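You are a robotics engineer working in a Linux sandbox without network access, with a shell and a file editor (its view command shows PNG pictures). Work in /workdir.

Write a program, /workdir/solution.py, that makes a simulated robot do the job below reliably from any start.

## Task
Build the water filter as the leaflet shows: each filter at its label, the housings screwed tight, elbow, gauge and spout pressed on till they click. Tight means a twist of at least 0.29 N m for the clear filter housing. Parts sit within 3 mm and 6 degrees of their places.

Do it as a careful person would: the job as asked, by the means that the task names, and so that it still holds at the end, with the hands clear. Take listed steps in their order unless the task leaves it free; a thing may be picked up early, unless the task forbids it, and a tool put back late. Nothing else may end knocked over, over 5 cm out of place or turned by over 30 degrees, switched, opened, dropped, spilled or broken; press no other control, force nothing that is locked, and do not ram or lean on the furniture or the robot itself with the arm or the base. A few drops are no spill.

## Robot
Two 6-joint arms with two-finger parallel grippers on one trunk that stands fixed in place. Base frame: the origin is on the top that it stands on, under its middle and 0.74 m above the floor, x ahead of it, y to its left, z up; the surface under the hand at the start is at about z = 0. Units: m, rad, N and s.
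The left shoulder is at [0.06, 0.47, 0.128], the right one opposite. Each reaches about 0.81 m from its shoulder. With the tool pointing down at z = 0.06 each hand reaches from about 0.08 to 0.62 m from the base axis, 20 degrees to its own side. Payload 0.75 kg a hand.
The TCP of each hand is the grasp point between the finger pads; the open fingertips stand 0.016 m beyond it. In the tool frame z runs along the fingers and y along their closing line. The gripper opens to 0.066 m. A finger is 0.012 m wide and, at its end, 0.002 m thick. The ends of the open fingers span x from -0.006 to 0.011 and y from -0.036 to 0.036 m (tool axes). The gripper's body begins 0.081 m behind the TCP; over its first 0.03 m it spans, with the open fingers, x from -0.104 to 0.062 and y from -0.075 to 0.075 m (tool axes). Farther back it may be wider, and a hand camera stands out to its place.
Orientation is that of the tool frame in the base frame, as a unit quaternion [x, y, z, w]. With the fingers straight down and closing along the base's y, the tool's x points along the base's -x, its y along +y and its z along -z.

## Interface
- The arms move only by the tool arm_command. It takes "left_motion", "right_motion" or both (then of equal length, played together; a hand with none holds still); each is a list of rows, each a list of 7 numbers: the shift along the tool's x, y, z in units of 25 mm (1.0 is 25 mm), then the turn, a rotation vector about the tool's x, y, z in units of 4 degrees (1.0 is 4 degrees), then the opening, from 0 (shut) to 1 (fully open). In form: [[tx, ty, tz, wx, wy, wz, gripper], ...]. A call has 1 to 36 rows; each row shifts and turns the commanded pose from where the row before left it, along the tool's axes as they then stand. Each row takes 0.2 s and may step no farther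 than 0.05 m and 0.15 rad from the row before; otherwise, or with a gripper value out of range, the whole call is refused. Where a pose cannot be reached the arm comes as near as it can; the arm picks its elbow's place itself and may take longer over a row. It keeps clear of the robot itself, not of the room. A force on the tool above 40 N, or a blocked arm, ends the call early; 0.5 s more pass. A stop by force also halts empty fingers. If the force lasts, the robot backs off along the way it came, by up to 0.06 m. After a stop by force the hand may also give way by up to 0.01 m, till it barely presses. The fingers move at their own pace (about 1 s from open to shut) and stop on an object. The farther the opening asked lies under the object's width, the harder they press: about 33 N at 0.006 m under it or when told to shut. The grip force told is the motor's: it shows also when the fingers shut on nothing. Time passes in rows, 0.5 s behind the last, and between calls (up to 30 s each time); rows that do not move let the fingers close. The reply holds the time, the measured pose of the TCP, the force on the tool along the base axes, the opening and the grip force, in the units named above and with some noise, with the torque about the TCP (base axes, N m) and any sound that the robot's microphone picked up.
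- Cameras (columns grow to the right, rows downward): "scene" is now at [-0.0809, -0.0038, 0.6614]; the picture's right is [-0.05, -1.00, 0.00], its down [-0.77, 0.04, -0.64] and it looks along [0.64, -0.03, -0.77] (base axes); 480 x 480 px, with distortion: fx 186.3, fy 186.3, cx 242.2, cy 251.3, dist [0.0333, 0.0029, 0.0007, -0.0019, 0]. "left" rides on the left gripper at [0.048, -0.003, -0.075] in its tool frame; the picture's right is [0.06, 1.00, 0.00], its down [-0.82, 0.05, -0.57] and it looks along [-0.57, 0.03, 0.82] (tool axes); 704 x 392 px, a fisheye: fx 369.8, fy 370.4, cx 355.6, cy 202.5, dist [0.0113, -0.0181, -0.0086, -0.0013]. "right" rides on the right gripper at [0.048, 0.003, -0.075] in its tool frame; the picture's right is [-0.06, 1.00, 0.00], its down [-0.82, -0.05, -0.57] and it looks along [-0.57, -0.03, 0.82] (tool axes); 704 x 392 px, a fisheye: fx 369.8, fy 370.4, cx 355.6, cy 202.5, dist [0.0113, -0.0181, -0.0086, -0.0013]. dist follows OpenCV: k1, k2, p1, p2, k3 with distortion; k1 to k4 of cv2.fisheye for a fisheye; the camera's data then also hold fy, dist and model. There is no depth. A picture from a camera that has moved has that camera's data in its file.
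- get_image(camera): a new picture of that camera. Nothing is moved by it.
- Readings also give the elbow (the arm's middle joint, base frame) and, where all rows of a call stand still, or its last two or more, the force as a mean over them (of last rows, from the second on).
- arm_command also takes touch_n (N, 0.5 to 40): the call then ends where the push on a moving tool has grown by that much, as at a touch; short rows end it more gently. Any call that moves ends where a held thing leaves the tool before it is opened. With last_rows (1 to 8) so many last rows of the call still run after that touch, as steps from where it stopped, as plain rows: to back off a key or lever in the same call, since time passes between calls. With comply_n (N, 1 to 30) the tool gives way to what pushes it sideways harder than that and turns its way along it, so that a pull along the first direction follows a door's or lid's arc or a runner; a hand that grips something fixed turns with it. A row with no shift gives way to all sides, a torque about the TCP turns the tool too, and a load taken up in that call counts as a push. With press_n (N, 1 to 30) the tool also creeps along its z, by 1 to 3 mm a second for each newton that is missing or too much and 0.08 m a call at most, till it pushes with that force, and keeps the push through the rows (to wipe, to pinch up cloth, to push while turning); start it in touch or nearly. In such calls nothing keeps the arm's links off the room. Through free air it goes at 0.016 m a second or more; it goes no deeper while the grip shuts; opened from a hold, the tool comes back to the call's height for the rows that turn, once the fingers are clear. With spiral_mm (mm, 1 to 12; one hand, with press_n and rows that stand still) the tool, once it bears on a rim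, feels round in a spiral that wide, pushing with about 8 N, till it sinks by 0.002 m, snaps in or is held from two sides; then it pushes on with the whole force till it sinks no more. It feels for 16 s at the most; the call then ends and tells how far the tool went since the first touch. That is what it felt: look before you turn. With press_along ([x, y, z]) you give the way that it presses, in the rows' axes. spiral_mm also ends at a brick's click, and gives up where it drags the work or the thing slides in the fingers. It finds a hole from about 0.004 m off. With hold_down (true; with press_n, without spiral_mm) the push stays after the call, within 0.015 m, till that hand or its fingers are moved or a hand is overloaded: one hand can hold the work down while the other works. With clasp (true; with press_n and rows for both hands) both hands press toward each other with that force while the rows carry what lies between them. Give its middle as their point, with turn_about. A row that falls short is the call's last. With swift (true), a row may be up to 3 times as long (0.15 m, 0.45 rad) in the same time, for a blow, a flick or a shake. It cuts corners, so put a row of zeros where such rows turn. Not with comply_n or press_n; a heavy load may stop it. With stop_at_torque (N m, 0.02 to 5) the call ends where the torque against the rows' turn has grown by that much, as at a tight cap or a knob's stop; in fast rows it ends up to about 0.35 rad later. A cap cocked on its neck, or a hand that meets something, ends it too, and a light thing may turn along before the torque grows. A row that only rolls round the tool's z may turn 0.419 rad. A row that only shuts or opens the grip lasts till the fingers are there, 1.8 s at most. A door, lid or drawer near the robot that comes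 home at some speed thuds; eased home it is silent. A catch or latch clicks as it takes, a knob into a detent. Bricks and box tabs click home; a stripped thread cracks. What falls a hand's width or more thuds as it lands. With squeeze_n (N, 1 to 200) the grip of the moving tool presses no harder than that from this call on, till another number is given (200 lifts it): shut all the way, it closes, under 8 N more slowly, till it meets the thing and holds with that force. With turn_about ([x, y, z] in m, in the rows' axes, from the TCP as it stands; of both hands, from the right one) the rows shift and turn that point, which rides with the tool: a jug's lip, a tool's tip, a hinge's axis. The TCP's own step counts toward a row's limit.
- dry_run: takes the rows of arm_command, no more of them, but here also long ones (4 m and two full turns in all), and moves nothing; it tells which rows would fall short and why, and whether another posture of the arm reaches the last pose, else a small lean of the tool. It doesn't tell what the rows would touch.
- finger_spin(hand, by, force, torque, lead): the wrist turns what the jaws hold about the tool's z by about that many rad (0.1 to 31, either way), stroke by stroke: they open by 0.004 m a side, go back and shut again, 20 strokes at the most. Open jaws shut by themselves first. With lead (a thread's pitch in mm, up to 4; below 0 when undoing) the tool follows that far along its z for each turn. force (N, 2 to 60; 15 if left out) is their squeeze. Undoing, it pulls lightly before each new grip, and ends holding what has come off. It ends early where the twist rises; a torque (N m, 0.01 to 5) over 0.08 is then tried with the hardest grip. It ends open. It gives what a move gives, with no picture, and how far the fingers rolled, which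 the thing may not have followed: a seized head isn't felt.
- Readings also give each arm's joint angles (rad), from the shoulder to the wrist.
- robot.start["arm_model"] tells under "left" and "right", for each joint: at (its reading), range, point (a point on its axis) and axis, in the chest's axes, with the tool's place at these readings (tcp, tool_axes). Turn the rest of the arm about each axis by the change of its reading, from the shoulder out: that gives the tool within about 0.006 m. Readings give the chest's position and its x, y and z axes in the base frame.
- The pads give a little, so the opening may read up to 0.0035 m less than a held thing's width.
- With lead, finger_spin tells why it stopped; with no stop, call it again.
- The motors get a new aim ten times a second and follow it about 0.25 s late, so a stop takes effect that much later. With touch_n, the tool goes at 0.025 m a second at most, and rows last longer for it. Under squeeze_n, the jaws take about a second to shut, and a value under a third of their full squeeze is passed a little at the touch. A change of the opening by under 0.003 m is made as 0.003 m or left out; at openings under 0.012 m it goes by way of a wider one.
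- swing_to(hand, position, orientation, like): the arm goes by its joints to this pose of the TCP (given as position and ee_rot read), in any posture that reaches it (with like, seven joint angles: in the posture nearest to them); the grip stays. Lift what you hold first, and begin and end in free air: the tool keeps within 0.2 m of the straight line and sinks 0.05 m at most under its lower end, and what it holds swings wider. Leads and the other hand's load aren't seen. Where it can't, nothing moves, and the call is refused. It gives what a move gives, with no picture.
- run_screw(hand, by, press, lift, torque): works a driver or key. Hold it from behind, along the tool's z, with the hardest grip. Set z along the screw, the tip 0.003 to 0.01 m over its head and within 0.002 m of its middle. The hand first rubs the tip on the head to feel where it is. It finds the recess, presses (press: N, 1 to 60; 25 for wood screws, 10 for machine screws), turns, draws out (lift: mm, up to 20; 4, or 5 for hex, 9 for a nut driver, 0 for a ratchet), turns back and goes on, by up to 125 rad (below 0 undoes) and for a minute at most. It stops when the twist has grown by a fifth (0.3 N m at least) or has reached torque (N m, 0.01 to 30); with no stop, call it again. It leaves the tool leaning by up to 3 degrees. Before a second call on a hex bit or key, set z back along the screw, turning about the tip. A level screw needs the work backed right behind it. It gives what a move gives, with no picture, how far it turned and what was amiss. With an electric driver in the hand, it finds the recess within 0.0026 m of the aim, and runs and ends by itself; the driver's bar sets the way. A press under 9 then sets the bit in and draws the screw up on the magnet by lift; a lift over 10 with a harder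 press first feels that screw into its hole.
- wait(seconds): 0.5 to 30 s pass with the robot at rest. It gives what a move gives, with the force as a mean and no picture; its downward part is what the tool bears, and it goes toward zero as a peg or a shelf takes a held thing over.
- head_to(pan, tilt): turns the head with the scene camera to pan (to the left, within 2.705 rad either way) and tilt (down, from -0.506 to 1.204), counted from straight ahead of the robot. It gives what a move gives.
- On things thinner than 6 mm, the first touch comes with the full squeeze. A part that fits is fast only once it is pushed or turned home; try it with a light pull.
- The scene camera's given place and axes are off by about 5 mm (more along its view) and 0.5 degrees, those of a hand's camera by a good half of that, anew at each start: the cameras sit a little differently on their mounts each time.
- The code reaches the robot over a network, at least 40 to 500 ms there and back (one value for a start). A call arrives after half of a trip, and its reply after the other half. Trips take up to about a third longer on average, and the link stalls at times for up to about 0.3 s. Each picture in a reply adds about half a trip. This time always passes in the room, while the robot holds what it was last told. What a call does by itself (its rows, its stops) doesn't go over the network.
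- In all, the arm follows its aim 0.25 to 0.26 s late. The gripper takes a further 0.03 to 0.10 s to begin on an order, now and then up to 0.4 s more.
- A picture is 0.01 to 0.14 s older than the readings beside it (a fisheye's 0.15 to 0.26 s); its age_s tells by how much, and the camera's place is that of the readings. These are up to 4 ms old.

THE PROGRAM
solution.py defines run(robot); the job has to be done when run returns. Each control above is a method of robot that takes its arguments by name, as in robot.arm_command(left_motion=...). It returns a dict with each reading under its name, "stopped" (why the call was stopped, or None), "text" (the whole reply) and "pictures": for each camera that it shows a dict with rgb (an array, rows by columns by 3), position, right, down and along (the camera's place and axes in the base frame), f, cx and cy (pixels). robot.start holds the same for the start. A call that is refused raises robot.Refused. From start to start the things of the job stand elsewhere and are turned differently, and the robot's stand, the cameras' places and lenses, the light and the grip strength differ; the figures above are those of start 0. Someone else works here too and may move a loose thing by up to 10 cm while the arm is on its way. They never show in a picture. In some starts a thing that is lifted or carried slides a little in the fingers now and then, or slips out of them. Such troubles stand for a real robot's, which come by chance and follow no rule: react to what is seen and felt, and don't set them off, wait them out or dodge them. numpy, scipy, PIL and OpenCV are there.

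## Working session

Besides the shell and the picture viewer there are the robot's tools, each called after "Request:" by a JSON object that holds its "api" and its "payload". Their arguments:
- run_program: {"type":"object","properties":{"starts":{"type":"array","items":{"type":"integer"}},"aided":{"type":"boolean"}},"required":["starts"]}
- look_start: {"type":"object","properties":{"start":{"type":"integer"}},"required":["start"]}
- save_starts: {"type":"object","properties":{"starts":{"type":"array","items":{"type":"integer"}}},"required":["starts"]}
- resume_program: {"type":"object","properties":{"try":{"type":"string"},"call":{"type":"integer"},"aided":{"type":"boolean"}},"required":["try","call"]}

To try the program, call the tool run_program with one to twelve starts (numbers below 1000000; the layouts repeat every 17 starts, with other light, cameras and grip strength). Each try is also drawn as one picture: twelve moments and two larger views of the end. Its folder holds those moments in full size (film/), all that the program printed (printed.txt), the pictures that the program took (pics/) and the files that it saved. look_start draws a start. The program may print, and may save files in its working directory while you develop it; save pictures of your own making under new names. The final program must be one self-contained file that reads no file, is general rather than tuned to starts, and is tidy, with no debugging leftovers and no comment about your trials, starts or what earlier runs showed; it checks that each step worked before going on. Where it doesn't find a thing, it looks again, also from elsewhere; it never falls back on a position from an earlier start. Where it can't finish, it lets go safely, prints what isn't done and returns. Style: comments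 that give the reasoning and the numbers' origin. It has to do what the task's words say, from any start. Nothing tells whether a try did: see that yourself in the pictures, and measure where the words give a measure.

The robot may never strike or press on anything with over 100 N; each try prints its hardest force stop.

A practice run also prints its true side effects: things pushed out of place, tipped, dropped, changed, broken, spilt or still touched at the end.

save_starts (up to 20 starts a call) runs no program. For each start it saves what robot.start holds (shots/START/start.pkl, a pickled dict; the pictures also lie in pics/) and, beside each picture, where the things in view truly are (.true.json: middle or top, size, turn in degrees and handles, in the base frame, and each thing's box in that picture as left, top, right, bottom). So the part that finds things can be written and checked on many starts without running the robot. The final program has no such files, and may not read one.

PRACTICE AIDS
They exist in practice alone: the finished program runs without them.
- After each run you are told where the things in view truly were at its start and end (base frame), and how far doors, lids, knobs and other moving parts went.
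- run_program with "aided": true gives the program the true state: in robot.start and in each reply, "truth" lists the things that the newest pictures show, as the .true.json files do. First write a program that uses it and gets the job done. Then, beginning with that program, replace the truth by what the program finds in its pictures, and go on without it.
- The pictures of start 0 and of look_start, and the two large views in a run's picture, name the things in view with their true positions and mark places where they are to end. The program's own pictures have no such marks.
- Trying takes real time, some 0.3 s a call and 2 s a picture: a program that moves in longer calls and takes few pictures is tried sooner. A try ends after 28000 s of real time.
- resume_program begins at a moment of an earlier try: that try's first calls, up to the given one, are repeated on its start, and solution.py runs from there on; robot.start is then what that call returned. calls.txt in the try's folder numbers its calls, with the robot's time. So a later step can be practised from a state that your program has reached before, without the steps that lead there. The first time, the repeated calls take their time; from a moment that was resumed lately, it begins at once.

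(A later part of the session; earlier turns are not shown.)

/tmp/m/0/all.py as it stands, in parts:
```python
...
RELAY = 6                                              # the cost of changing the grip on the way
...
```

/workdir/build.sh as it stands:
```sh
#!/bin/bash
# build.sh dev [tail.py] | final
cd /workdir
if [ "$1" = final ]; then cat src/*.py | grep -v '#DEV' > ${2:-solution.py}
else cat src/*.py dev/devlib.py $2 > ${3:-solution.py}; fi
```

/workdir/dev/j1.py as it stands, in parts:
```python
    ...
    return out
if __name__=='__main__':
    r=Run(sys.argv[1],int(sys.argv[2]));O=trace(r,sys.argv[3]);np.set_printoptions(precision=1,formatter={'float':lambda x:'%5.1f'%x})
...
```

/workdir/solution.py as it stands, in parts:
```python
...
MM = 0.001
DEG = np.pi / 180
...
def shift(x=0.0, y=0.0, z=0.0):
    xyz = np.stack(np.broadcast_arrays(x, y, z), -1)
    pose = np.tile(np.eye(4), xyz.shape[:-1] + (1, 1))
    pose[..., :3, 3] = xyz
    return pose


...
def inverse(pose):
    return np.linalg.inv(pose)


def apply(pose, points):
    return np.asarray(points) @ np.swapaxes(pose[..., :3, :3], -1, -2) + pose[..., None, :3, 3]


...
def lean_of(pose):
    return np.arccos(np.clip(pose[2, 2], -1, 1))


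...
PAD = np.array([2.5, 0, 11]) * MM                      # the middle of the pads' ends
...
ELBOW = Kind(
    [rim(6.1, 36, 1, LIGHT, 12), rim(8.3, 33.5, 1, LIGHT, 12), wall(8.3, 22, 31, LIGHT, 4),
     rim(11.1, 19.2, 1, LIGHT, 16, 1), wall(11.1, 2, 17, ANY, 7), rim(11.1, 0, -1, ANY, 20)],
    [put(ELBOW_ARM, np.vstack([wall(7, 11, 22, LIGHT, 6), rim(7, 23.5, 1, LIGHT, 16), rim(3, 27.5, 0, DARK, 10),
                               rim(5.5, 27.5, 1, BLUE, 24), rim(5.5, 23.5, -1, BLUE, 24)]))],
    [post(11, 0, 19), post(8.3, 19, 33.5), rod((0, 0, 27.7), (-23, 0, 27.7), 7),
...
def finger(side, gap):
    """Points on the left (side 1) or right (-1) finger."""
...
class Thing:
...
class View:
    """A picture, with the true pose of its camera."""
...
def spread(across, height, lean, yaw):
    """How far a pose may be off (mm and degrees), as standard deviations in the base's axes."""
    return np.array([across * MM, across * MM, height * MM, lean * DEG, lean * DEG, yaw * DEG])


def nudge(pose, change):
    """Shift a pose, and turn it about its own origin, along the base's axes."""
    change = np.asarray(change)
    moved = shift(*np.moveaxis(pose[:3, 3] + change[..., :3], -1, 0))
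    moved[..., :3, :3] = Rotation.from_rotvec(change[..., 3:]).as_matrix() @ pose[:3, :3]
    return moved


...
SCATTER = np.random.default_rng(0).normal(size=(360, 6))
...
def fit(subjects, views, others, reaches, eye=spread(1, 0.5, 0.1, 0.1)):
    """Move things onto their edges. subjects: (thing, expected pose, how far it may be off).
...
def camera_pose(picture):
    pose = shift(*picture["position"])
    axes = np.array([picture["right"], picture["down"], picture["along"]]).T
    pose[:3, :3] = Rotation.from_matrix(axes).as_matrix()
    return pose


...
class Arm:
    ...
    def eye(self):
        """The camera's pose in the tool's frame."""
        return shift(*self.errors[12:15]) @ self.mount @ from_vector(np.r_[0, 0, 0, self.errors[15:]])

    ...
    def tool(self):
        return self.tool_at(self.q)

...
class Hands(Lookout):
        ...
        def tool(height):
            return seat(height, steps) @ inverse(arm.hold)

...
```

```bash
cd /workdir; ls runs/032_start101 runs/032_start101/pics | head -20; ls runs/032_start101/pics | wc -l; cat runs/032_start101/printed.txt | head; sed -n 480,560p runs/032_start101/calls.txt | cut -c1-160; cat dev/devlib.py
```

```text
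runs/032_start101:
calls.txt
film
film.png
pics
printed.txt
solution.py

runs/032_start101/pics:
000_left.json
000_left.png
000_right.json
000_right.png
000_scene.json
000_scene.png
004_scene.json
004_scene.png
006_left.json
006_left.png
009_left.json
366
elbow: the elbow isn't where it should be
elbow: the elbow isn't where it should be
elbow: the elbow wasn't found
elbow: the elbow isn't where it should be
elbow: the elbow wasn't found
elbow: the elbow isn't where it should be
elbow: the elbow isn't where it should be
elbow: the elbow wasn't found
elbow: the elbow isn't where it should be
elbow: the elbow wasn't found
480 655.5 s arm_command
481 656.4 s arm_command
482 658.2 s arm_command
483 663.6 s arm_command
484 664.5 s arm_command
485 665.3 s arm_command
486 666.1 s arm_command
487 667.5 s arm_command
488 673.3 s arm_command
489 674.1 s arm_command
490 675.1 s arm_command
491 680.5 s arm_command
492 681.3 s arm_command
493 682.7 s arm_command
494 688.5 s arm_command
495 689.4 s arm_command
496 691.2 s arm_command
497 696.6 s arm_command
498 697.4 s arm_command
499 699.0 s arm_command
500 704.9 s arm_command
501 705.8 s arm_command
502 706.8 s arm_command
503 712.2 s arm_command
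504 713.0 s arm_command
505 713.9 s arm_command
506 715.5 s arm_command
507 721.3 s arm_command
508 722.2 s arm_command
509 724.1 s arm_command
510 729.6 s arm_command
511 730.5 s arm_command
512 732.1 s arm_command
513 737.9 s arm_command
514 738.7 s arm_command
515 740.2 s arm_command
516 745.6 s arm_command
517 746.4 s arm_command
518 747.8 s arm_command
519 749.2 s arm_command
520 750.9 s arm_command
521 752.5 s arm_command
522 754.0 s arm_command
523 755.6 s arm_command
524 757.2 s arm_command
525 758.6 s arm_command
526 760.2 s arm_command
527 761.9 s arm_command
528 763.3 s arm_command
529 764.8 s arm_command
530 766.0 s arm_command
531 766.8 s arm_command
532 767.8 s arm_command
533 769.6 s arm_command
534 770.4 s arm_command
535 770.5 s get_image
536 770.7 s get_image
537 776.9 s arm_command
538 777.0 s get_image
539 779.1 s arm_command
540 780.1 s arm_command
541 781.7 s arm_command
542 782.7 s arm_command
543 784.1 s arm_command
544 787.9 s arm_command
545 788.0 s get_image
546 789.7 s arm_command
547 790.5 s arm_command
548 791.3 s arm_command
549 792.3 s arm_command
550 793.1 s arm_command
551 793.9 s arm_command
552 795.5 s arm_command
553 797.3 s arm_command
554 799.3 s arm_command
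555 804.2 s arm_command
556 807.9 s arm_command
557 808.0 s get_image
558 813.1 s arm_command
559 817.0 s arm_command
560 817.0 s get_image
import pickle, time as _time, traceback
np.set_printoptions(precision=1, suppress=True, linewidth=200)
_OUT=[None]; _CALLS=[]; _LAST={}; _ALL={}
def LOG(*a):
    if _OUT[0] is None: _OUT[0]=open('out.txt','w')
    print('[%d %.0fs]'%(len(_CALLS)-1,_LAST.get('time',0)),*a,file=_OUT[0],flush=True)
_STD=('time','left_','right_','chest','head pan','left joints allow','right joints allow','taken','stops so far')
def truth_thing(t):
    KINDS={'base':BASE,'ring':RING,'sediment':FILTER,'carbon':FILTER,'resin':FILTER,'housing':HOUSING,'elbow':ELBOW,'gauge':GAUGE,'spout':SPOUT,'leaflet':LEAFLET,'grey tray':LEFT_TRAY}
    n=[k for k in KINDS if k in t['name']]
    if not n: return None
    n=n[0];K=KINDS[n]
    if 'pose' in t: T=Thing(n,K if n!='grey tray' or t['pose'][1,3]>0 else RIGHT_TRAY,t['pose']);T.tilt=0;return T
    R=turn('z',t['yaw']*DEG);h=t['size'][2]
    off={'base':(0,0.012),'elbow':(0.008,0),'spout':(0,0.0325)}.get(n,(0,0))
    if n=='spout': R=R@turn('x',t['tilt']*DEG)
    if n in('leaflet','grey tray'): R=R@turn('z',np.pi/2)
    if n=='grey tray' and t['size'][0]<0.21: K=RIGHT_TRAY
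    T=Thing(n,K,shift(*t['centre'])@R@shift(*off,-h/2));T.tilt=t['tilt'];return T
def SEEN(msg,thing,share=None,base=None):
    ts=[t for t in map(truth_thing,_LAST.get('truth',[])) if t and t.kind is thing.kind]
    if msg=='calibrated' and ts: _ALL['gauge']=thing.pose@inverse(ts[0].pose)
    G=_ALL.get('gauge',np.eye(4));tb=[t for t in map(truth_thing,_LAST.get('truth',[])) if t and t.kind is BASE]
    if base and distance(np.r_[thing.place[:2],PLATE*MM],base.solids())<5*MM:
        thing=Thing(thing.name,thing.kind,inverse(base.pose)@thing.pose);msg+=' onbase'
        if tb: G=inverse(tb[0].pose)
    for t in ts: t.pose=G@t.pose
    o='%s %s %s'%(msg,thing.name,'' if share is None else '%.2f'%share)
    if thing.pose is not None:
        o+=' at %s lean %.1f'%(thing.place/MM,lean_of(thing.pose)/DEG)+('' if thing.kind.round else ' yaw %.1f'%(yaw_of(thing.pose)/DEG))
        if ts:
            t=min(ts,key=lambda t:norm(t.place-thing.place))
            o+=' ERR %s'%((thing.place-t.place)/MM)+('' if thing.kind.round else ' %.1f'%(wrap(yaw_of(thing.pose)-yaw_of(t.pose))/DEG))+(' tilt %s'%t.tilt if t.tilt else '')+(' '+t.name if t.kind is FILTER else '')
    LOG(o)
def _light(reply):
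    r=dict(reply)
    if r.get('pictures'): r['pictures']={c:{k:v for k,v in p.items() if k!='rgb'} for c,p in r['pictures'].items()}
    return r
class DEVROBOT:
    def __init__(s,robot):
        s.robot=robot;s.start=robot.start;s.Refused=robot.Refused;_CALLS.append(('start',{},_light(robot.start),_time.time()));_LAST.update(_light(robot.start))
    def __getattr__(s,name):
        def f(**args):
            try: reply=getattr(s.robot,name)(**args)
            except s.Refused as e:
                _CALLS.append((name,args,str(e),_time.time()));raise
            _CALLS.append((name,args,_light(reply),_time.time()));_LAST.update(_light(reply))
            extra=[l for l in reply['text'].split('\n') if l and not l.startswith(_STD)]
            if extra or reply['stopped']: LOG('  >>',name,{k:v for k,v in args.items() if 'motion' not in k},extra,reply['stopped'] if not extra else '')
            if len(_CALLS)%50==0: DEVSAVE()
            return reply
        return f
def DEVSAVE():
    pickle.dump(_CALLS,open('calls.pkl','wb'))

_STATES={}
def DEVSTATE(job,name):
    T=job.things
    _STATES[name]=dict(call=len(_CALLS)-1,poses=[t.pose for t in T],mounted=[T.index(t) for t in job.mounted],filters=[T.index(t) for t in job.filters],arms=[(a.errors,a.slack,a.gap) for a in job.arms],labels=job.labels)
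    pickle.dump(_STATES,open('states.pkl','wb'))
```

View /workdir/runs/032_start101/film.png

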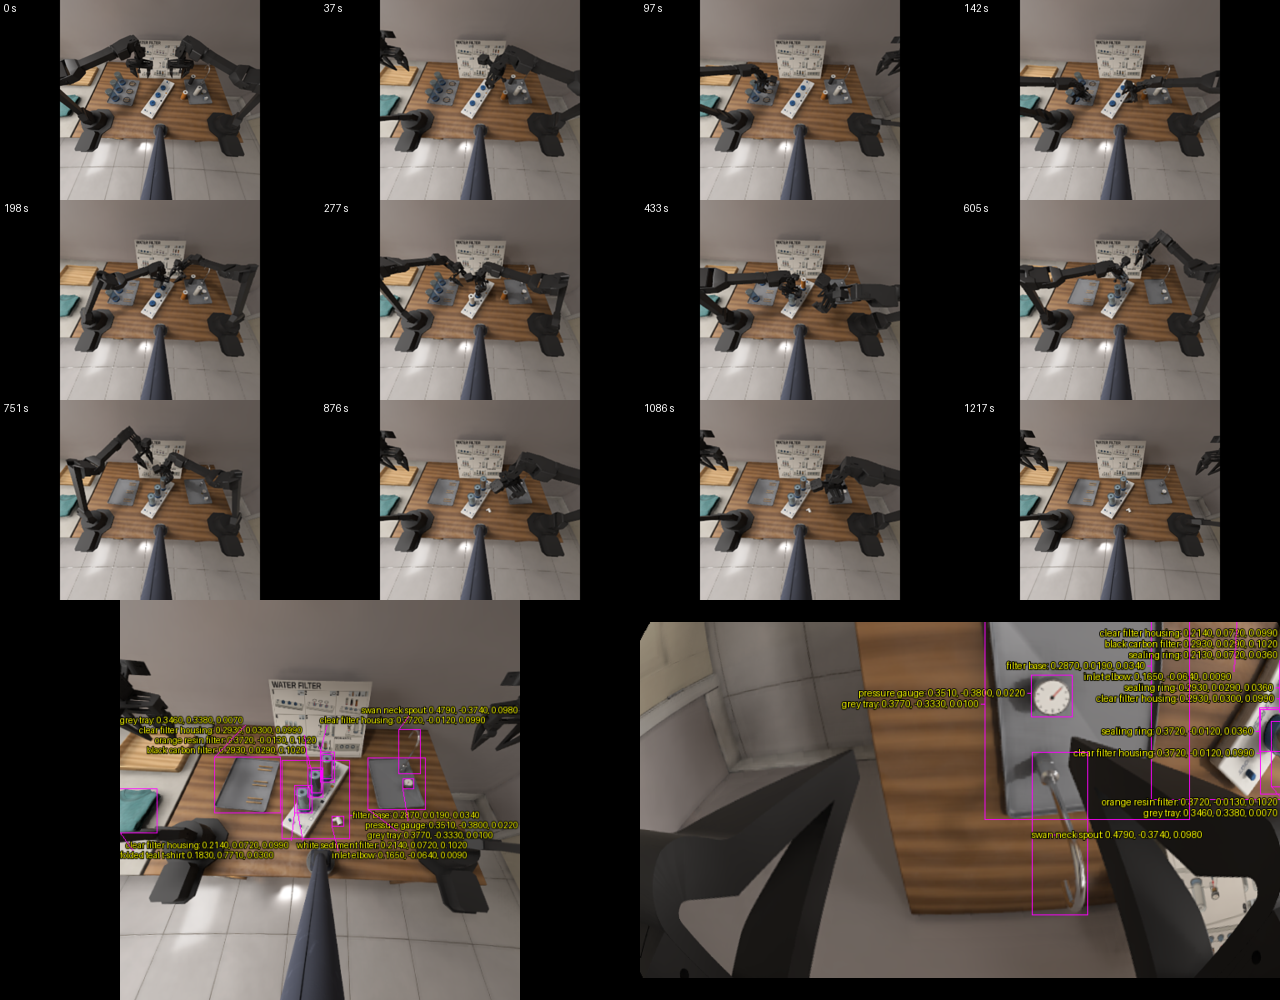

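```bash
cd /workdir && ls runs/032_start101/pics/*.png | awk -F/ '{print $NF}' | awk -F_ '$1>=535 && $1<640' | tr '\n' ' '; sed -n 560,610p runs/032_start101/calls.txt | tr '\n' ';'; ls dev; cat dev/mkres.py; cat > dev/sheet2.py <<'E'
import sys,glob,cv2,numpy as np
run=sys.argv[1];ims=[]
for n in sys.argv[3:]:
    f=glob.glob(f'runs/{run}/pics/{int(n):03d}_*.png')[0];im=cv2.imread(f);im=cv2.resize(im,(704,392));cv2.putText(im,f.split('/')[-1],(5,20),0,0.7,(0,255,255),2);ims.append(im)
while len(ims)%2: ims.append(0*ims[0])
cv2.imwrite(sys.argv[2],np.vstack([np.hstack(ims[i:i+2]) for i in range(0,len(ims),2)]))
E
```

```text
584_right.png 585_left.png 587_right.png 594_right.png 607_left.png 610_right.png 612_right.png 614_right.png 617_right.png 619_right.png 621_right.png 623_left.png 626_right.png 628_right.png 630_right.png 632_right.png 635_right.png 637_right.png 560 817.0 s get_image;561 821.0 s arm_command;562 821.1 s get_image;563 825.2 s arm_command;564 825.4 s get_image;565 832.1 s arm_command;566 832.2 s get_image;567 836.4 s arm_command;568 836.5 s get_image;569 840.0 s arm_command;570 840.1 s get_image;571 846.4 s arm_command;572 846.5 s get_image;573 851.4 s arm_command;574 858.7 s arm_command;575 858.8 s get_image;576 862.9 s arm_command;577 863.0 s get_image;578 866.6 s arm_command;579 866.7 s get_image;580 872.3 s arm_command;581 872.4 s get_image;582 876.4 s arm_command;583 876.5 s get_image;584 881.0 s arm_command;585 881.1 s get_image;586 890.0 s arm_command;587 894.0 s arm_command;588 894.1 s get_image;589 898.2 s arm_command;590 898.3 s get_image;591 902.6 s arm_command;592 902.7 s get_image;593 908.9 s arm_command;594 909.0 s get_image;595 913.2 s arm_command;596 913.3 s get_image;597 916.9 s arm_command;598 917.0 s get_image;599 927.1 s arm_command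;600 927.2 s get_image;601 932.5 s arm_command;602 938.9 s arm_command;603 939.0 s get_image;604 943.0 s arm_command;605 943.1 s get_image;606 945.5 s arm_command;607 945.6 s get_image;608 950.7 s arm_command;609 950.8 s get_image;610 955.0 s arm_command;a1.py
a2.py
a3.py
a4.py
a5.py
a6.py
b1.py
b2.py
b3.py
c1.py
c2.py
c3.py
c4.py
c5.py
c6.py
c7.py
cal.pkl
cals.py
crop.py
ctx.sh
devlib.py
dims.py
e1.py
e2.py
e3.py
e4.py
e5.py
e6.py
e7.py
e8.py
e9.py
ed.py
explib.py
f1.py
final_v1.py
fit0.py
fit1.py
g1.py
g2.py
h1.py
h2.py
i1.py
i2.py
i3.py
i4.py
i5.py
i6.py
i7.py
i8.py
i9.py
j1.py
j2.py
j3.py
k1.py
k2.py
k3.py
k4.py
kin.py
layouts.py
lib0.py
m.py
mall.sh
mkres.py
mock.py
mont.py
out.sh
p1.py
pre.py
pre2.py
pre3.py
r1.py
replay.py
res0.pkl
res1.pkl
s1.py
s2.py
step.sh
t_all.py
t_fall.py
t_lost.py
t_part.py
t_survey.py
u1.py
u2.py
undef.py
v1.py
vis0.py
# mkres.py run start call tail.py : solution.py whose RESTORE(robot) gives the job as it stood after that call
import sys,os,pickle,glob,copy,subprocess,numpy as np
from PIL import Image
n,st,N=sys.argv[1],int(sys.argv[2]),int(sys.argv[3]);d=f'/workdir/runs/{n}_start{st}';f=d+f'/res{N}.txt'
if not os.path.exists(f):
    C=pickle.load(open(d+'/calls.pkl','rb'))
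    F=sorted((f for f in glob.glob(d+'/pics/*.png') if not f.split('/')[-1].startswith('000')),key=lambda f:int(f.split('/')[-1].split('_')[0]));P=[i for i,c in enumerate(C) if c[0]=='get_image']
    class Stop(BaseException): pass
    class Rob:
        class Refused(Exception): pass
        start=C[0][2];i=0
        def __getattr__(s,name):
            def f(**a):
                if s.i==N: raise Stop
                s.i+=1;c=C[s.i];assert c[0]==name,(s.i,name)
                if isinstance(c[2],str): raise s.Refused(c[2])
                r=copy.deepcopy(c[2])
                if name=='get_image': r['pictures'][a['camera']]['rgb']=np.array(Image.open(F[P.index(s.i)]))[...,:3]
                return r
            return f
    os.makedirs('/tmp/rp/x',exist_ok=True);os.chdir('/tmp/rp/x');g={};exec(compile(open(d+'/solution.py').read(),d+'/solution.py','exec'),g);J=[];old=g['Job'].__init__
    def init(s,r): old(s,r);J.append(s)
    g['Job'].__init__=init;g['print']=lambda *a,**k:print(*a,**k) if 'file' in k else None
    try: g['run'](Rob())
    except Stop: pass
    j=J[0];T=j.things;L=lambda x:None if x is None else np.array(x).tolist()
    S=dict(poses=[L(t.pose) for t in T],home=[t.home for t in T],stood=[L(t.stood) for t in T],mounted=[T.index(t) for t in j.mounted],filters=[T.index(t) for t in j.filters],labels=L(j.labels),clicked=j.link.clicked,
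      arms=[(L(a.errors),L(a.slack),float(a.gap),T.index(a.held) if a.held else None,L(a.hold),L(a.grip)) for a in j.arms],collars=L(j.base.kind.edges[len(j.base.kind.edges)-len(g['COLLAR'])*sum(h in j.mounted and h.place[2]<0.041 for h in j.housings):]),
      start={'arm_model':C[0][2]['arm_model'],'pictures':{c:{k:L(p[k]) for k in('position','right','down','along')} for c,p in C[0][2]['pictures'].items()}})
    open(f,'w').write(repr(S))
os.chdir('/workdir');open('/tmp/tail.py','w').write('_S='+open(f).read()+'''
def RESTORE(robot):
    r=DEVROBOT(robot);r.start={**robot.start,**_S['start']};j=Job(r);T=j.things;A=lambda x:None if x is None else np.array(x)
    for t,p,h,s in zip(T,_S['poses'],_S['home'],_S['stood']): t.pose,t.home,t.stood=A(p),h,A(s)
    j.mounted={T[k] for k in _S['mounted']};j.filters=[T[k] for k in _S['filters']];j.labels=A(_S['labels']);j.unseen=[];j.link.clicked=_S['clicked']
    BASE.edges=np.vstack([BASE.edges,np.reshape(_S['collars'],(-1,14))])
    for a,(e,s,g,h,H,G) in zip(j.arms,_S['arms']): a.errors,a.slack,a.gap,a.held,a.hold,a.grip=A(e),A(s),g,None if h is None else T[h],A(H),G and tuple(G)
    return j
'''+open(sys.argv[4]).read());subprocess.run(['./build.sh','dev','/tmp/tail.py'])
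```

```bash
cd /workdir && cat > dev/sheet2.py <<'E'
import sys,glob,cv2,numpy as np
run=sys.argv[1];ims=[];d=f'runs/{run}'
F=sorted((f for f in glob.glob(d+'/pics/*.png') if not f.split('/')[-1].startswith('000')),key=lambda f:int(f.split('/')[-1].split('_')[0]))
P=[int(l.split()[0]) for l in open(d+'/calls.txt') if 'get_image' in l]
for n in sys.argv[3:]:
    f=F[P.index(int(n))];im=cv2.imread(f);im=cv2.resize(im,(704,392));cv2.putText(im,n+' '+f.split('/')[-1],(5,20),0,0.7,(0,255,255),2);ims.append(im)
while len(ims)%2: ims.append(0*ims[0])
cv2.imwrite(sys.argv[2],np.vstack([np.hstack(ims[i:i+2]) for i in range(0,len(ims),2)]))
E
python3 dev/sheet2.py 032_start101 /tmp/a.png 545 557 560 562 564 566
```

```text
(no output)
```

View /tmp/a.png

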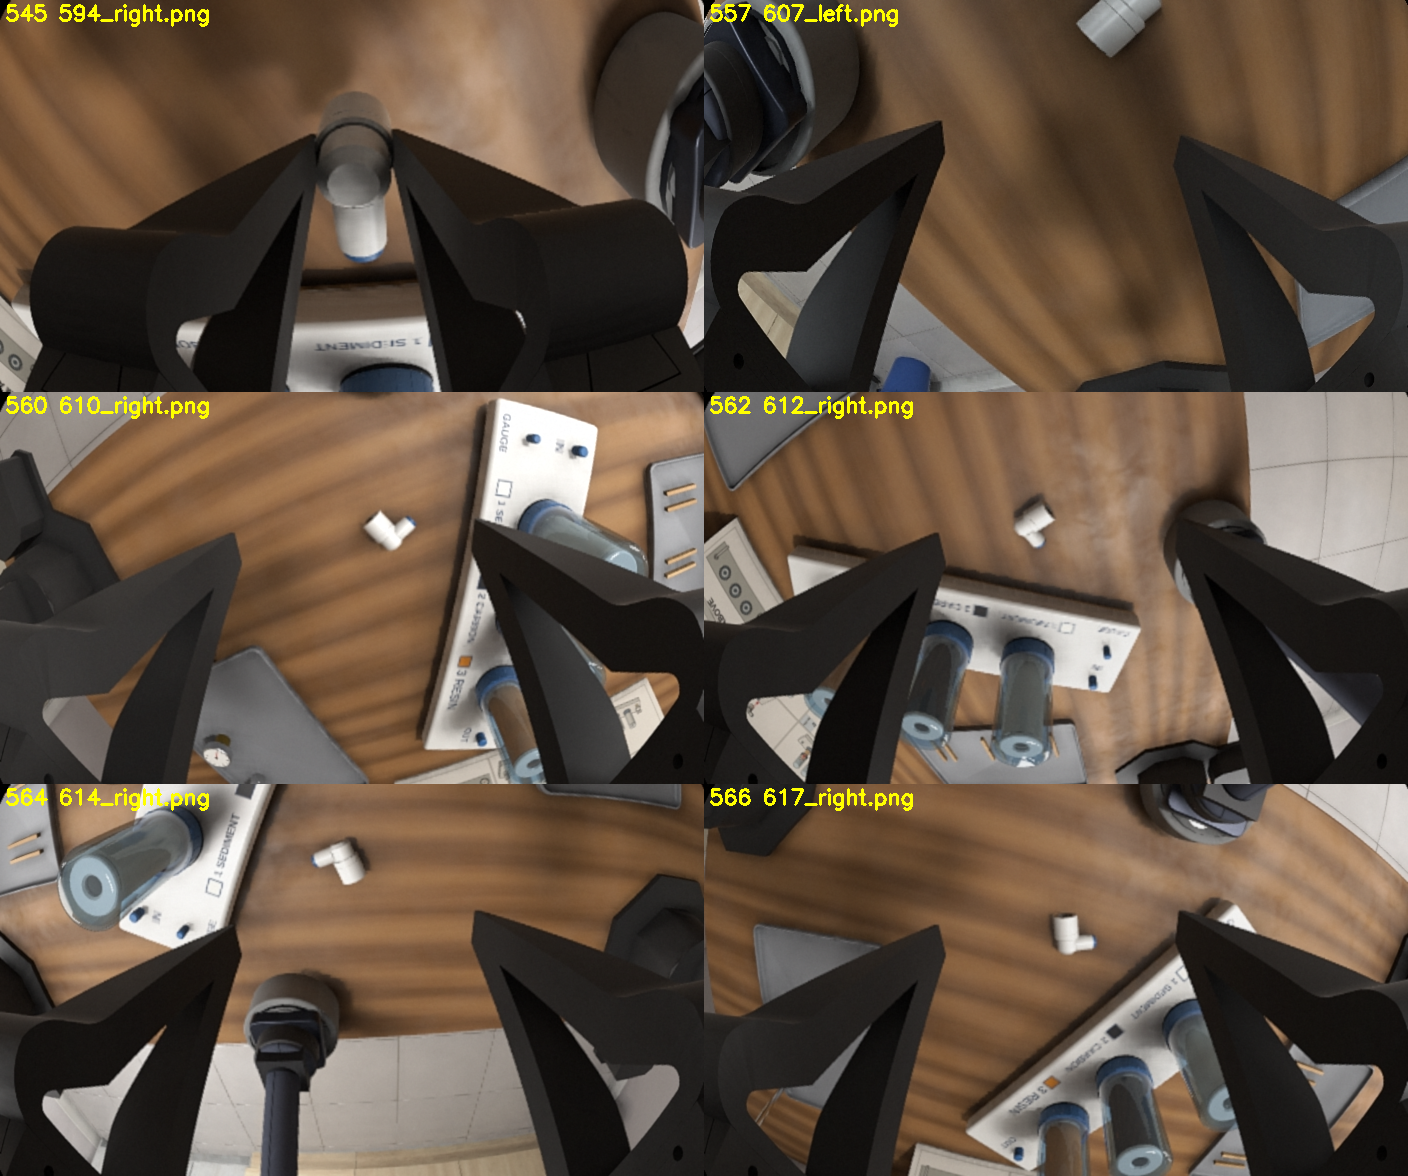

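```bash
cd /workdir && cat > /tmp/x1.py <<'E'
import sys,glob,json,numpy as np
from PIL import Image
exec(open('/workdir/solution.py').read())
np.set_printoptions(precision=1,suppress=True,linewidth=200)
def pic(run,n):
    d=f'/workdir/runs/{run}'
    F=sorted((f for f in glob.glob(d+'/pics/*.png') if not f.split('/')[-1].startswith('000')),key=lambda f:int(f.split('/')[-1].split('_')[0]))
    P=[int(l.split()[0]) for l in open(d+'/calls.txt') if 'get_image' in l]
    f=F[P.index(n)];p=json.load(open(f[:-3]+'json'));p['rgb']=np.array(Image.open(f))[...,:3];p['side']=f.split('_')[-1][:-4];return p
if __name__=='__main__':
  mount=np.eye(4);mount[:3,3]=.048,.003,-.075;mount[:3,:3]=Rotation.from_matrix(np.array([[-0.06,1,0],[-.82,-.05,-.57],[-.57,-.03,.82]]).T).as_matrix()
  for n in (538,545,557):
    p=pic('032_start101',n);c=camera_pose(p);tool=c@inverse(mount);print(n,p['side'],tool[:3,3]/MM,'z',tool[:3,2]*10,'x',tool[:3,0]*10)
  p=pic('032_start101',545);c=camera_pose(p);tool=c@inverse(mount)
  v=View(p,c,[apply(tool,finger(s,.0165)) for s in(1,-1)])
  t=Thing('e',ELBOW);R=[]
  for g in range(8):
    for dz in (0,6,12):
      for ch in SCATTER[:8]:
        t.pose=nudge(shift(z=-dz*MM)@tool@inverse(ELBOW.grips[g]),ch*spread(2,2,4,4));r=fit([(t,t.pose,spread(4,4,8,8))],[v],[t],(12,7,4,3));R.append((r.evidence,r.share,g,t.pose))
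  R.sort(key=lambda r:-r[0])
  for e,s,g,P in R[:8]: print('%.1f %.2f'%(e,s),g,P[:3,3]/MM,'lean %.1f'%(lean_of(P)/DEG),P[:3,2]*10,'pad in part',apply(inverse(P)@tool,[PAD])[0]/MM)
E
export OMP_NUM_THREADS=1 OPENBLAS_NUM_THREADS=1; python3 /tmp/x1.py; tail -75 runs/032_start104/calls.txt | sed 's/arm_command/a/;s/get_image/IMG/' | tr '\n' ';'; echo; tail -110 runs/032_start102/calls.txt | sed 's/arm_command/a/;s/get_image/IMG/' | tr '\n' ';'
```

```text
538 right [ 287.5 -389.2   98.6] z [ -0.    0.1 -10. ] x [  0.9 -10.   -0.1]
545 right [143.  -82.1  70.3] z [ -0.1  -0.  -10. ] x [-5.  -8.7  0. ]
557 left [129.3 -84.3 109.1] z [ -0.3  -0.1 -10. ] x [ 3.8  9.3 -0.2]
20.5 0.74 4 [141.1 -84.1  36.7] lean 1.4 [ 0.2 -0.1 10. ] pad in part [ 0.   0.  22.7]
19.0 0.74 4 [141.  -84.   36.6] lean 2.0 [ 0.3  0.  10. ] pad in part [ 0.4 -0.  22.7]
16.5 0.70 4 [141.  -84.1  36.7] lean 1.9 [ 0.3  0.  10. ] pad in part [ 0.2 -0.  22.6]
14.5 0.67 4 [141.2 -84.2  36.7] lean 1.6 [ 0.3  0.1 10. ] pad in part [ 0.3 -0.1 22.7]
14.0 0.67 4 [140.9 -83.9  36.7] lean 4.8 [ 0.8 -0.3 10. ] pad in part [-0.  -1.1 22.7]
12.0 0.64 4 [140.9 -83.7  36.4] lean 5.0 [ 0.8 -0.3 10. ] pad in part [ 0.2 -1.1 23. ]
5.0 0.54 4 [142.4 -82.4  36.1] lean 8.8 [-0.7 -1.4  9.9] pad in part [-1.6  0.  23.3]
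5.0 0.54 4 [141.8 -83.4  32.9] lean 3.2 [ 0.3  0.5 10. ] pad in part [ 2.3 -0.  26.3]
687 1002.8 s IMG;688 1006.5 s a;689 1006.7 s IMG;690 1009.2 s a;691 1011.1 s a;692 1012.5 s a;693 1012.7 s IMG;694 1012.9 s IMG;695 1016.8 s a;696 1017.0 s IMG;697 1021.3 s a;698 1022.9 s a;699 1023.0 s IMG;700 1023.3 s IMG;701 1026.1 s a;702 1026.3 s IMG;703 1028.8 s a;704 1029.8 s a;705 1031.3 s a;706 1032.2 s a;707 1033.0 s a;708 1034.3 s a;709 1035.7 s a;710 1037.9 s a;711 1038.1 s IMG;712 1038.3 s IMG;713 1042.0 s a;714 1042.2 s IMG;715 1044.8 s a;716 1045.9 s a;717 1047.7 s a;718 1049.0 s a;719 1049.1 s IMG;720 1049.4 s IMG;721 1053.1 s a;722 1053.2 s IMG;723 1058.6 s a;724 1062.2 s a;725 1064.3 s a;726 1064.5 s IMG;727 1064.7 s IMG;728 1069.0 s a;729 1069.2 s IMG;730 1071.9 s a;731 1073.0 s a;732 1074.6 s a;733 1075.5 s a;734 1076.7 s a;735 1079.2 s a;736 1080.7 s a;737 1080.8 s IMG;738 1081.0 s IMG;739 1085.2 s a;740 1085.3 s IMG;741 1087.3 s a;742 1087.4 s IMG;743 1087.6 s IMG;744 1091.1 s a;745 1091.2 s IMG;746 1093.6 s a;747 1094.9 s a;748 1096.1 s a;749 1097.4 s a;750 1098.6 s a;751 1099.9 s a;752 1100.9 s a;753 1102.0 s a;754 1103.8 s a;755 1105.1 s a;756 1105.2 s IMG;757 1105.5 s IMG;758 1110.0 s a;759 1110.1 s IMG;760 1115.2 s a;761 1118.0 s a;
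749 1206.7 s a;750 1208.1 s a;751 1209.7 s a;752 1212.8 s a;753 1217.7 s a;754 1218.0 s IMG;755 1218.3 s IMG;756 1219.8 s a;757 1220.0 s IMG;758 1225.1 s a;759 1226.1 s a;760 1227.0 s a;761 1227.9 s a;762 1228.1 s IMG;763 1228.5 s IMG;764 1230.5 s a;765 1230.7 s IMG;766 1234.8 s a;767 1236.3 s a;768 1238.4 s a;769 1247.0 s a;770 1248.4 s a;771 1248.6 s IMG;772 1249.0 s IMG;773 1251.1 s a;774 1251.3 s IMG;775 1255.5 s a;776 1256.4 s a;777 1257.3 s a;778 1258.2 s a;779 1259.2 s a;780 1260.1 s a;781 1260.3 s IMG;782 1260.7 s IMG;783 1263.5 s a;784 1263.7 s IMG;785 1266.0 s a;786 1267.2 s a;787 1268.3 s a;788 1268.5 s IMG;789 1268.8 s IMG;790 1271.5 s a;791 1271.8 s IMG;792 1273.9 s a;793 1275.9 s a;794 1277.4 s a;795 1277.6 s IMG;796 1278.0 s IMG;797 1280.7 s a;798 1281.1 s IMG;799 1287.6 s a;800 1292.8 s a;801 1301.5 s a;802 1305.6 s a;803 1309.7 s a;804 1310.0 s IMG;805 1310.3 s IMG;806 1312.8 s a;807 1313.0 s IMG;808 1315.9 s a;809 1317.2 s a;810 1318.9 s a;811 1319.9 s a;812 1321.2 s a;813 1323.5 s a;814 1327.8 s a;815 1328.0 s IMG;816 1328.3 s IMG;817 1330.4 s a;818 1330.6 s IMG;819 1332.7 s a;820 1334.1 s a;821 1336.0 s a;822 1337.3 s a;823 1337.5 s IMG;824 1337.9 s IMG;825 1339.9 s a;826 1340.1 s IMG;827 1343.6 s a;828 1349.1 s a;829 1349.3 s IMG;830 1349.6 s IMG;831 1351.6 s a;832 1351.8 s IMG;833 1355.1 s a;834 1356.3 s a;835 1358.0 s a;836 1358.9 s a;837 1360.3 s a;838 1362.4 s a;839 1364.5 s a;840 1364.7 s IMG;841 1365.1 s IMG;842 1368.3 s a;843 1368.5 s IMG;844 1371.4 s a;845 1372.7 s a;846 1374.0 s a;847 1375.4 s a;848 1376.7 s a;849 1377.6 s a;850 1378.8 s a;851 1380.7 s a;852 1382.2 s a;853 1382.5 s IMG;854 1382.8 s IMG;855 1385.9 s a;856 1386.1 s IMG;857 1391.5 s a;858 1395.3 s a;
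```

```bash
cd /workdir && grep -c "plan elbow.*RELAY" runs/0[123]*/out.txt | grep -v ":0" | tr '\n' ' '; echo; grep -c "plan gauge.*RELAY" runs/0[123]*/out.txt | grep -v ":0" | tr '\n' ' '; echo; sed -n 640,690p runs/032_start104/calls.txt | sed 's/arm_command/a/;s/get_image/IMG/' | tr '\n' ';'; ls runs/032_start104/film
```

```text
runs/019_start11/out.txt:1 runs/019_start6/out.txt:1 runs/020_start21/out.txt:1 runs/020_start22/out.txt:3 runs/020_start30/out.txt:1 runs/020_start31/out.txt:2 runs/023_start34/out.txt:1 runs/023_start38/out.txt:1 runs/023_start49/out.txt:2 runs/025_start52/out.txt:1 runs/025_start54/out.txt:1 runs/025_start56/out.txt:1 runs/031_start62/out.txt:1 runs/031_start64/out.txt:1 runs/031_start65/out.txt:2 runs/031_start67/out.txt:1 runs/031_start74/out.txt:1 
runs/019_start0/out.txt:1 runs/019_start11/out.txt:1 runs/019_start6/out.txt:1 runs/020_start21/out.txt:1 runs/020_start31/out.txt:1 runs/023_start34/out.txt:1 runs/023_start38/out.txt:1 runs/024_start37/out.txt:1 runs/025_start54/out.txt:1 runs/025_start56/out.txt:1 runs/031_start62/out.txt:1 runs/031_start64/out.txt:1 runs/031_start65/out.txt:1 runs/031_start74/out.txt:1 
640 932.7 s a;641 933.5 s a;642 934.4 s a;643 934.6 s IMG;644 934.8 s IMG;645 936.3 s a;646 937.4 s a;647 938.4 s a;648 938.5 s IMG;649 938.8 s IMG;650 940.3 s a;651 941.5 s a;652 942.8 s a;653 944.0 s a;654 944.9 s a;655 946.1 s a;656 948.0 s a;657 949.1 s a;658 949.2 s IMG;659 949.5 s IMG;660 958.0 s a;661 962.9 s a;662 963.0 s IMG;663 965.0 s a;664 966.1 s a;665 967.5 s a;666 968.8 s a;667 970.0 s a;668 971.5 s a;669 974.6 s a;670 982.6 s a;671 984.1 s a;672 984.3 s IMG;673 984.5 s IMG;674 987.4 s a;675 987.5 s IMG;676 991.3 s a;677 992.2 s a;678 993.0 s a;679 993.2 s IMG;680 993.4 s IMG;681 997.1 s a;682 997.3 s IMG;683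 1000.3 s a;684 1001.4 s a;685 1002.5 s a;686 1002.6 s IMG;687 1002.8 s IMG;688 1006.5 s a;689 1006.7 s IMG;690 1009.2 s a;00_0s.png
01_37s.png
02_81s.png
03_140s.png
04_194s.png
05_271s.png
06_377s.png
07_515s.png
08_671s.png
09_840s.png
10_983s.png
11_1118s.png
```

```bash
cd /workdir && python3 dev/sheet2.py 032_start104 /tmp/a.png 693 696 699 702 711 714 719 722 726 729 && python3 -c "
import cv2;a=cv2.imread('/tmp/a.png');cv2.imwrite('/tmp/a.png',cv2.resize(a,None,fx=.8,fy=.8,interpolation=cv2.INTER_AREA))"; cat > /tmp/x2.py <<'E'
import sys;sys.path.insert(0,'/tmp')
from x1 import *
run=sys.argv[1]
P=[int(l.split()[0]) for l in open(f'/workdir/runs/{run}/calls.txt') if 'get_image' in l]
for n in P:
    if n<int(sys.argv[2]): continue
    p=pic(run,n);s=1 if p['side']=='right' else -1
    mount=np.eye(4);mount[:3,3]=.048,.003*s,-.075;mount[:3,:3]=Rotation.from_matrix(np.array([[-0.06*s,1,0],[-.82,-.05*s,-.57],[-.57,-.03*s,.82]]).T).as_matrix()
    tool=camera_pose(p)@inverse(mount);print(n,p['side'],tool[:3,3]/MM,'z',tool[:3,2]*10,'x',tool[:3,0]*10)
E
python3 /tmp/x2.py 032_start104 655
```

```text
658 right [127.  -46.3 119.7] z [  0.2  -0.1 -10. ] x [6.1 7.9 0. ]
659 left [161.4  94.5 136.2] z [-1.5 -7.6 -6.3] x [ 0.7  6.3 -7.8]
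662 right [ 464.3 -325.7  110.2] z [-2.3 -8.1 -5.3] x [ 0.3  5.4 -8.4]
672 right [462.2 -85.1 139.4] z [-2.7  7.5 -6. ] x [ 2.5 -5.5 -8. ]
673 left [387.3  46.5 225.3] z [ 2.4 -5.3 -8.1] x [-4.4  6.9 -5.8]
675 left [487.8  75.7 214.6] z [-1.6 -7.8 -6.1] x [ 1.1  6.  -7.9]
679 right [463.5 -83.3 118. ] z [-3.2  7.5 -5.7] x [ 2.6 -5.1 -8.2]
680 left [488.1  75.5 214.8] z [-1.6 -7.8 -6.1] x [ 1.1  6.  -7.9]
682 left [346.7  16.  224.8] z [ 3.9 -3.8 -8.4] x [-6.6  5.2 -5.4]
686 right [463.2 -82.8 102.5] z [-3.2  7.5 -5.8] x [ 2.6 -5.1 -8.2]
687 left [346.5  16.4 225.3] z [ 3.9 -3.8 -8.4] x [-6.6  5.2 -5.4]
689 left [490.4  82.1 200.5] z [-1.5 -7.8 -6.1] x [ 1.1  6.  -7.9]
693 right [ 479.5 -126.5  129.6] z [-3.2  7.6 -5.7] x [ 2.5 -5.1 -8.2]
694 left [490.5  81.8 200.5] z [-1.5 -7.8 -6.1] x [ 1.1  6.  -7.9]
696 left [340.9  14.2 217. ] z [ 3.9 -3.8 -8.4] x [-6.6  5.2 -5.4]
699 right [ 467.  -132.3  131.6] z [-2.2  7.9 -5.7] x [ 3.1 -5.  -8.1]
700 left [382.6  42.4 219.8] z [ 2.5 -5.3 -8.1] x [-4.3  6.9 -5.8]
702 left [484.6  75.7 200.7] z [-1.5 -7.7 -6.2] x [ 1.   6.1 -7.9]
711 right [464.7 -85.8 105.5] z [-6.   5.4 -5.9] x [ 4.9 -3.4 -8. ]
712 left [485.2  75.1 200.9] z [-1.5 -7.7 -6.1] x [ 1.1  6.  -7.9]
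714 left [348.6   9.5 219.3] z [ 3.9 -3.9 -8.3] x [-6.6  5.2 -5.5]
719 right [ 458.9 -126.2  127.8] z [-6.8  4.8 -5.5] x [ 3.6 -4.4 -8.2]
720 left [348.    9.9 220.1] z [ 3.9 -3.9 -8.3] x [-6.6  5.2 -5.5]
722 left [490.4  70.8 200. ] z [-1.5 -7.7 -6.2] x [ 1.1  6.1 -7.9]
726 left [436.8 -56.8 218.6] z [ 2.  -7.5 -6.3] x [-1.5  6.1 -7.8]
727 right [ 343.  -205.2  216.7] z [ 4.5  3.5 -8.2] x [-5.8 -5.9 -5.6]
729 right [ 531.3 -254.7  185.2] z [-3.8  6.2 -6.9] x [ 3.9 -5.7 -7.2]
737 left [466.6 -79.4 179. ] z [ 4.  -7.  -5.9] x [-3.6  4.8 -8. ]
738 right [ 531.3 -255.   184.4] z [-3.8  6.2 -6.9] x [ 3.9 -5.7 -7.2]
740 right [ 353.4 -204.   218.2] z [ 4.4  3.6 -8.2] x [-5.8 -5.9 -5.7]
742 left [465.6 -79.2 179.7] z [ 3.7 -7.2 -5.8] x [-3.2  4.9 -8.1]
743 right [ 353.2 -204.2  218.1] z [ 4.4  3.6 -8.2] x [-5.8 -5.9 -5.7]
745 right [ 479.6 -251.3  213.5] z [-1.2  5.5 -8.3] x [ 2.  -8.1 -5.6]
756 left [445.8 -40.6 209.6] z [ 3.6 -7.1 -6. ] x [-3.4  5.  -8. ]
757 right [ 480.8 -251.1  214.4] z [-1.2  5.5 -8.3] x [ 2.  -8.  -5.6]
759 right [ 326.7 -160.   220.3] z [ 5.6  1.8 -8.1] x [-7.3 -3.5 -5.8]
```

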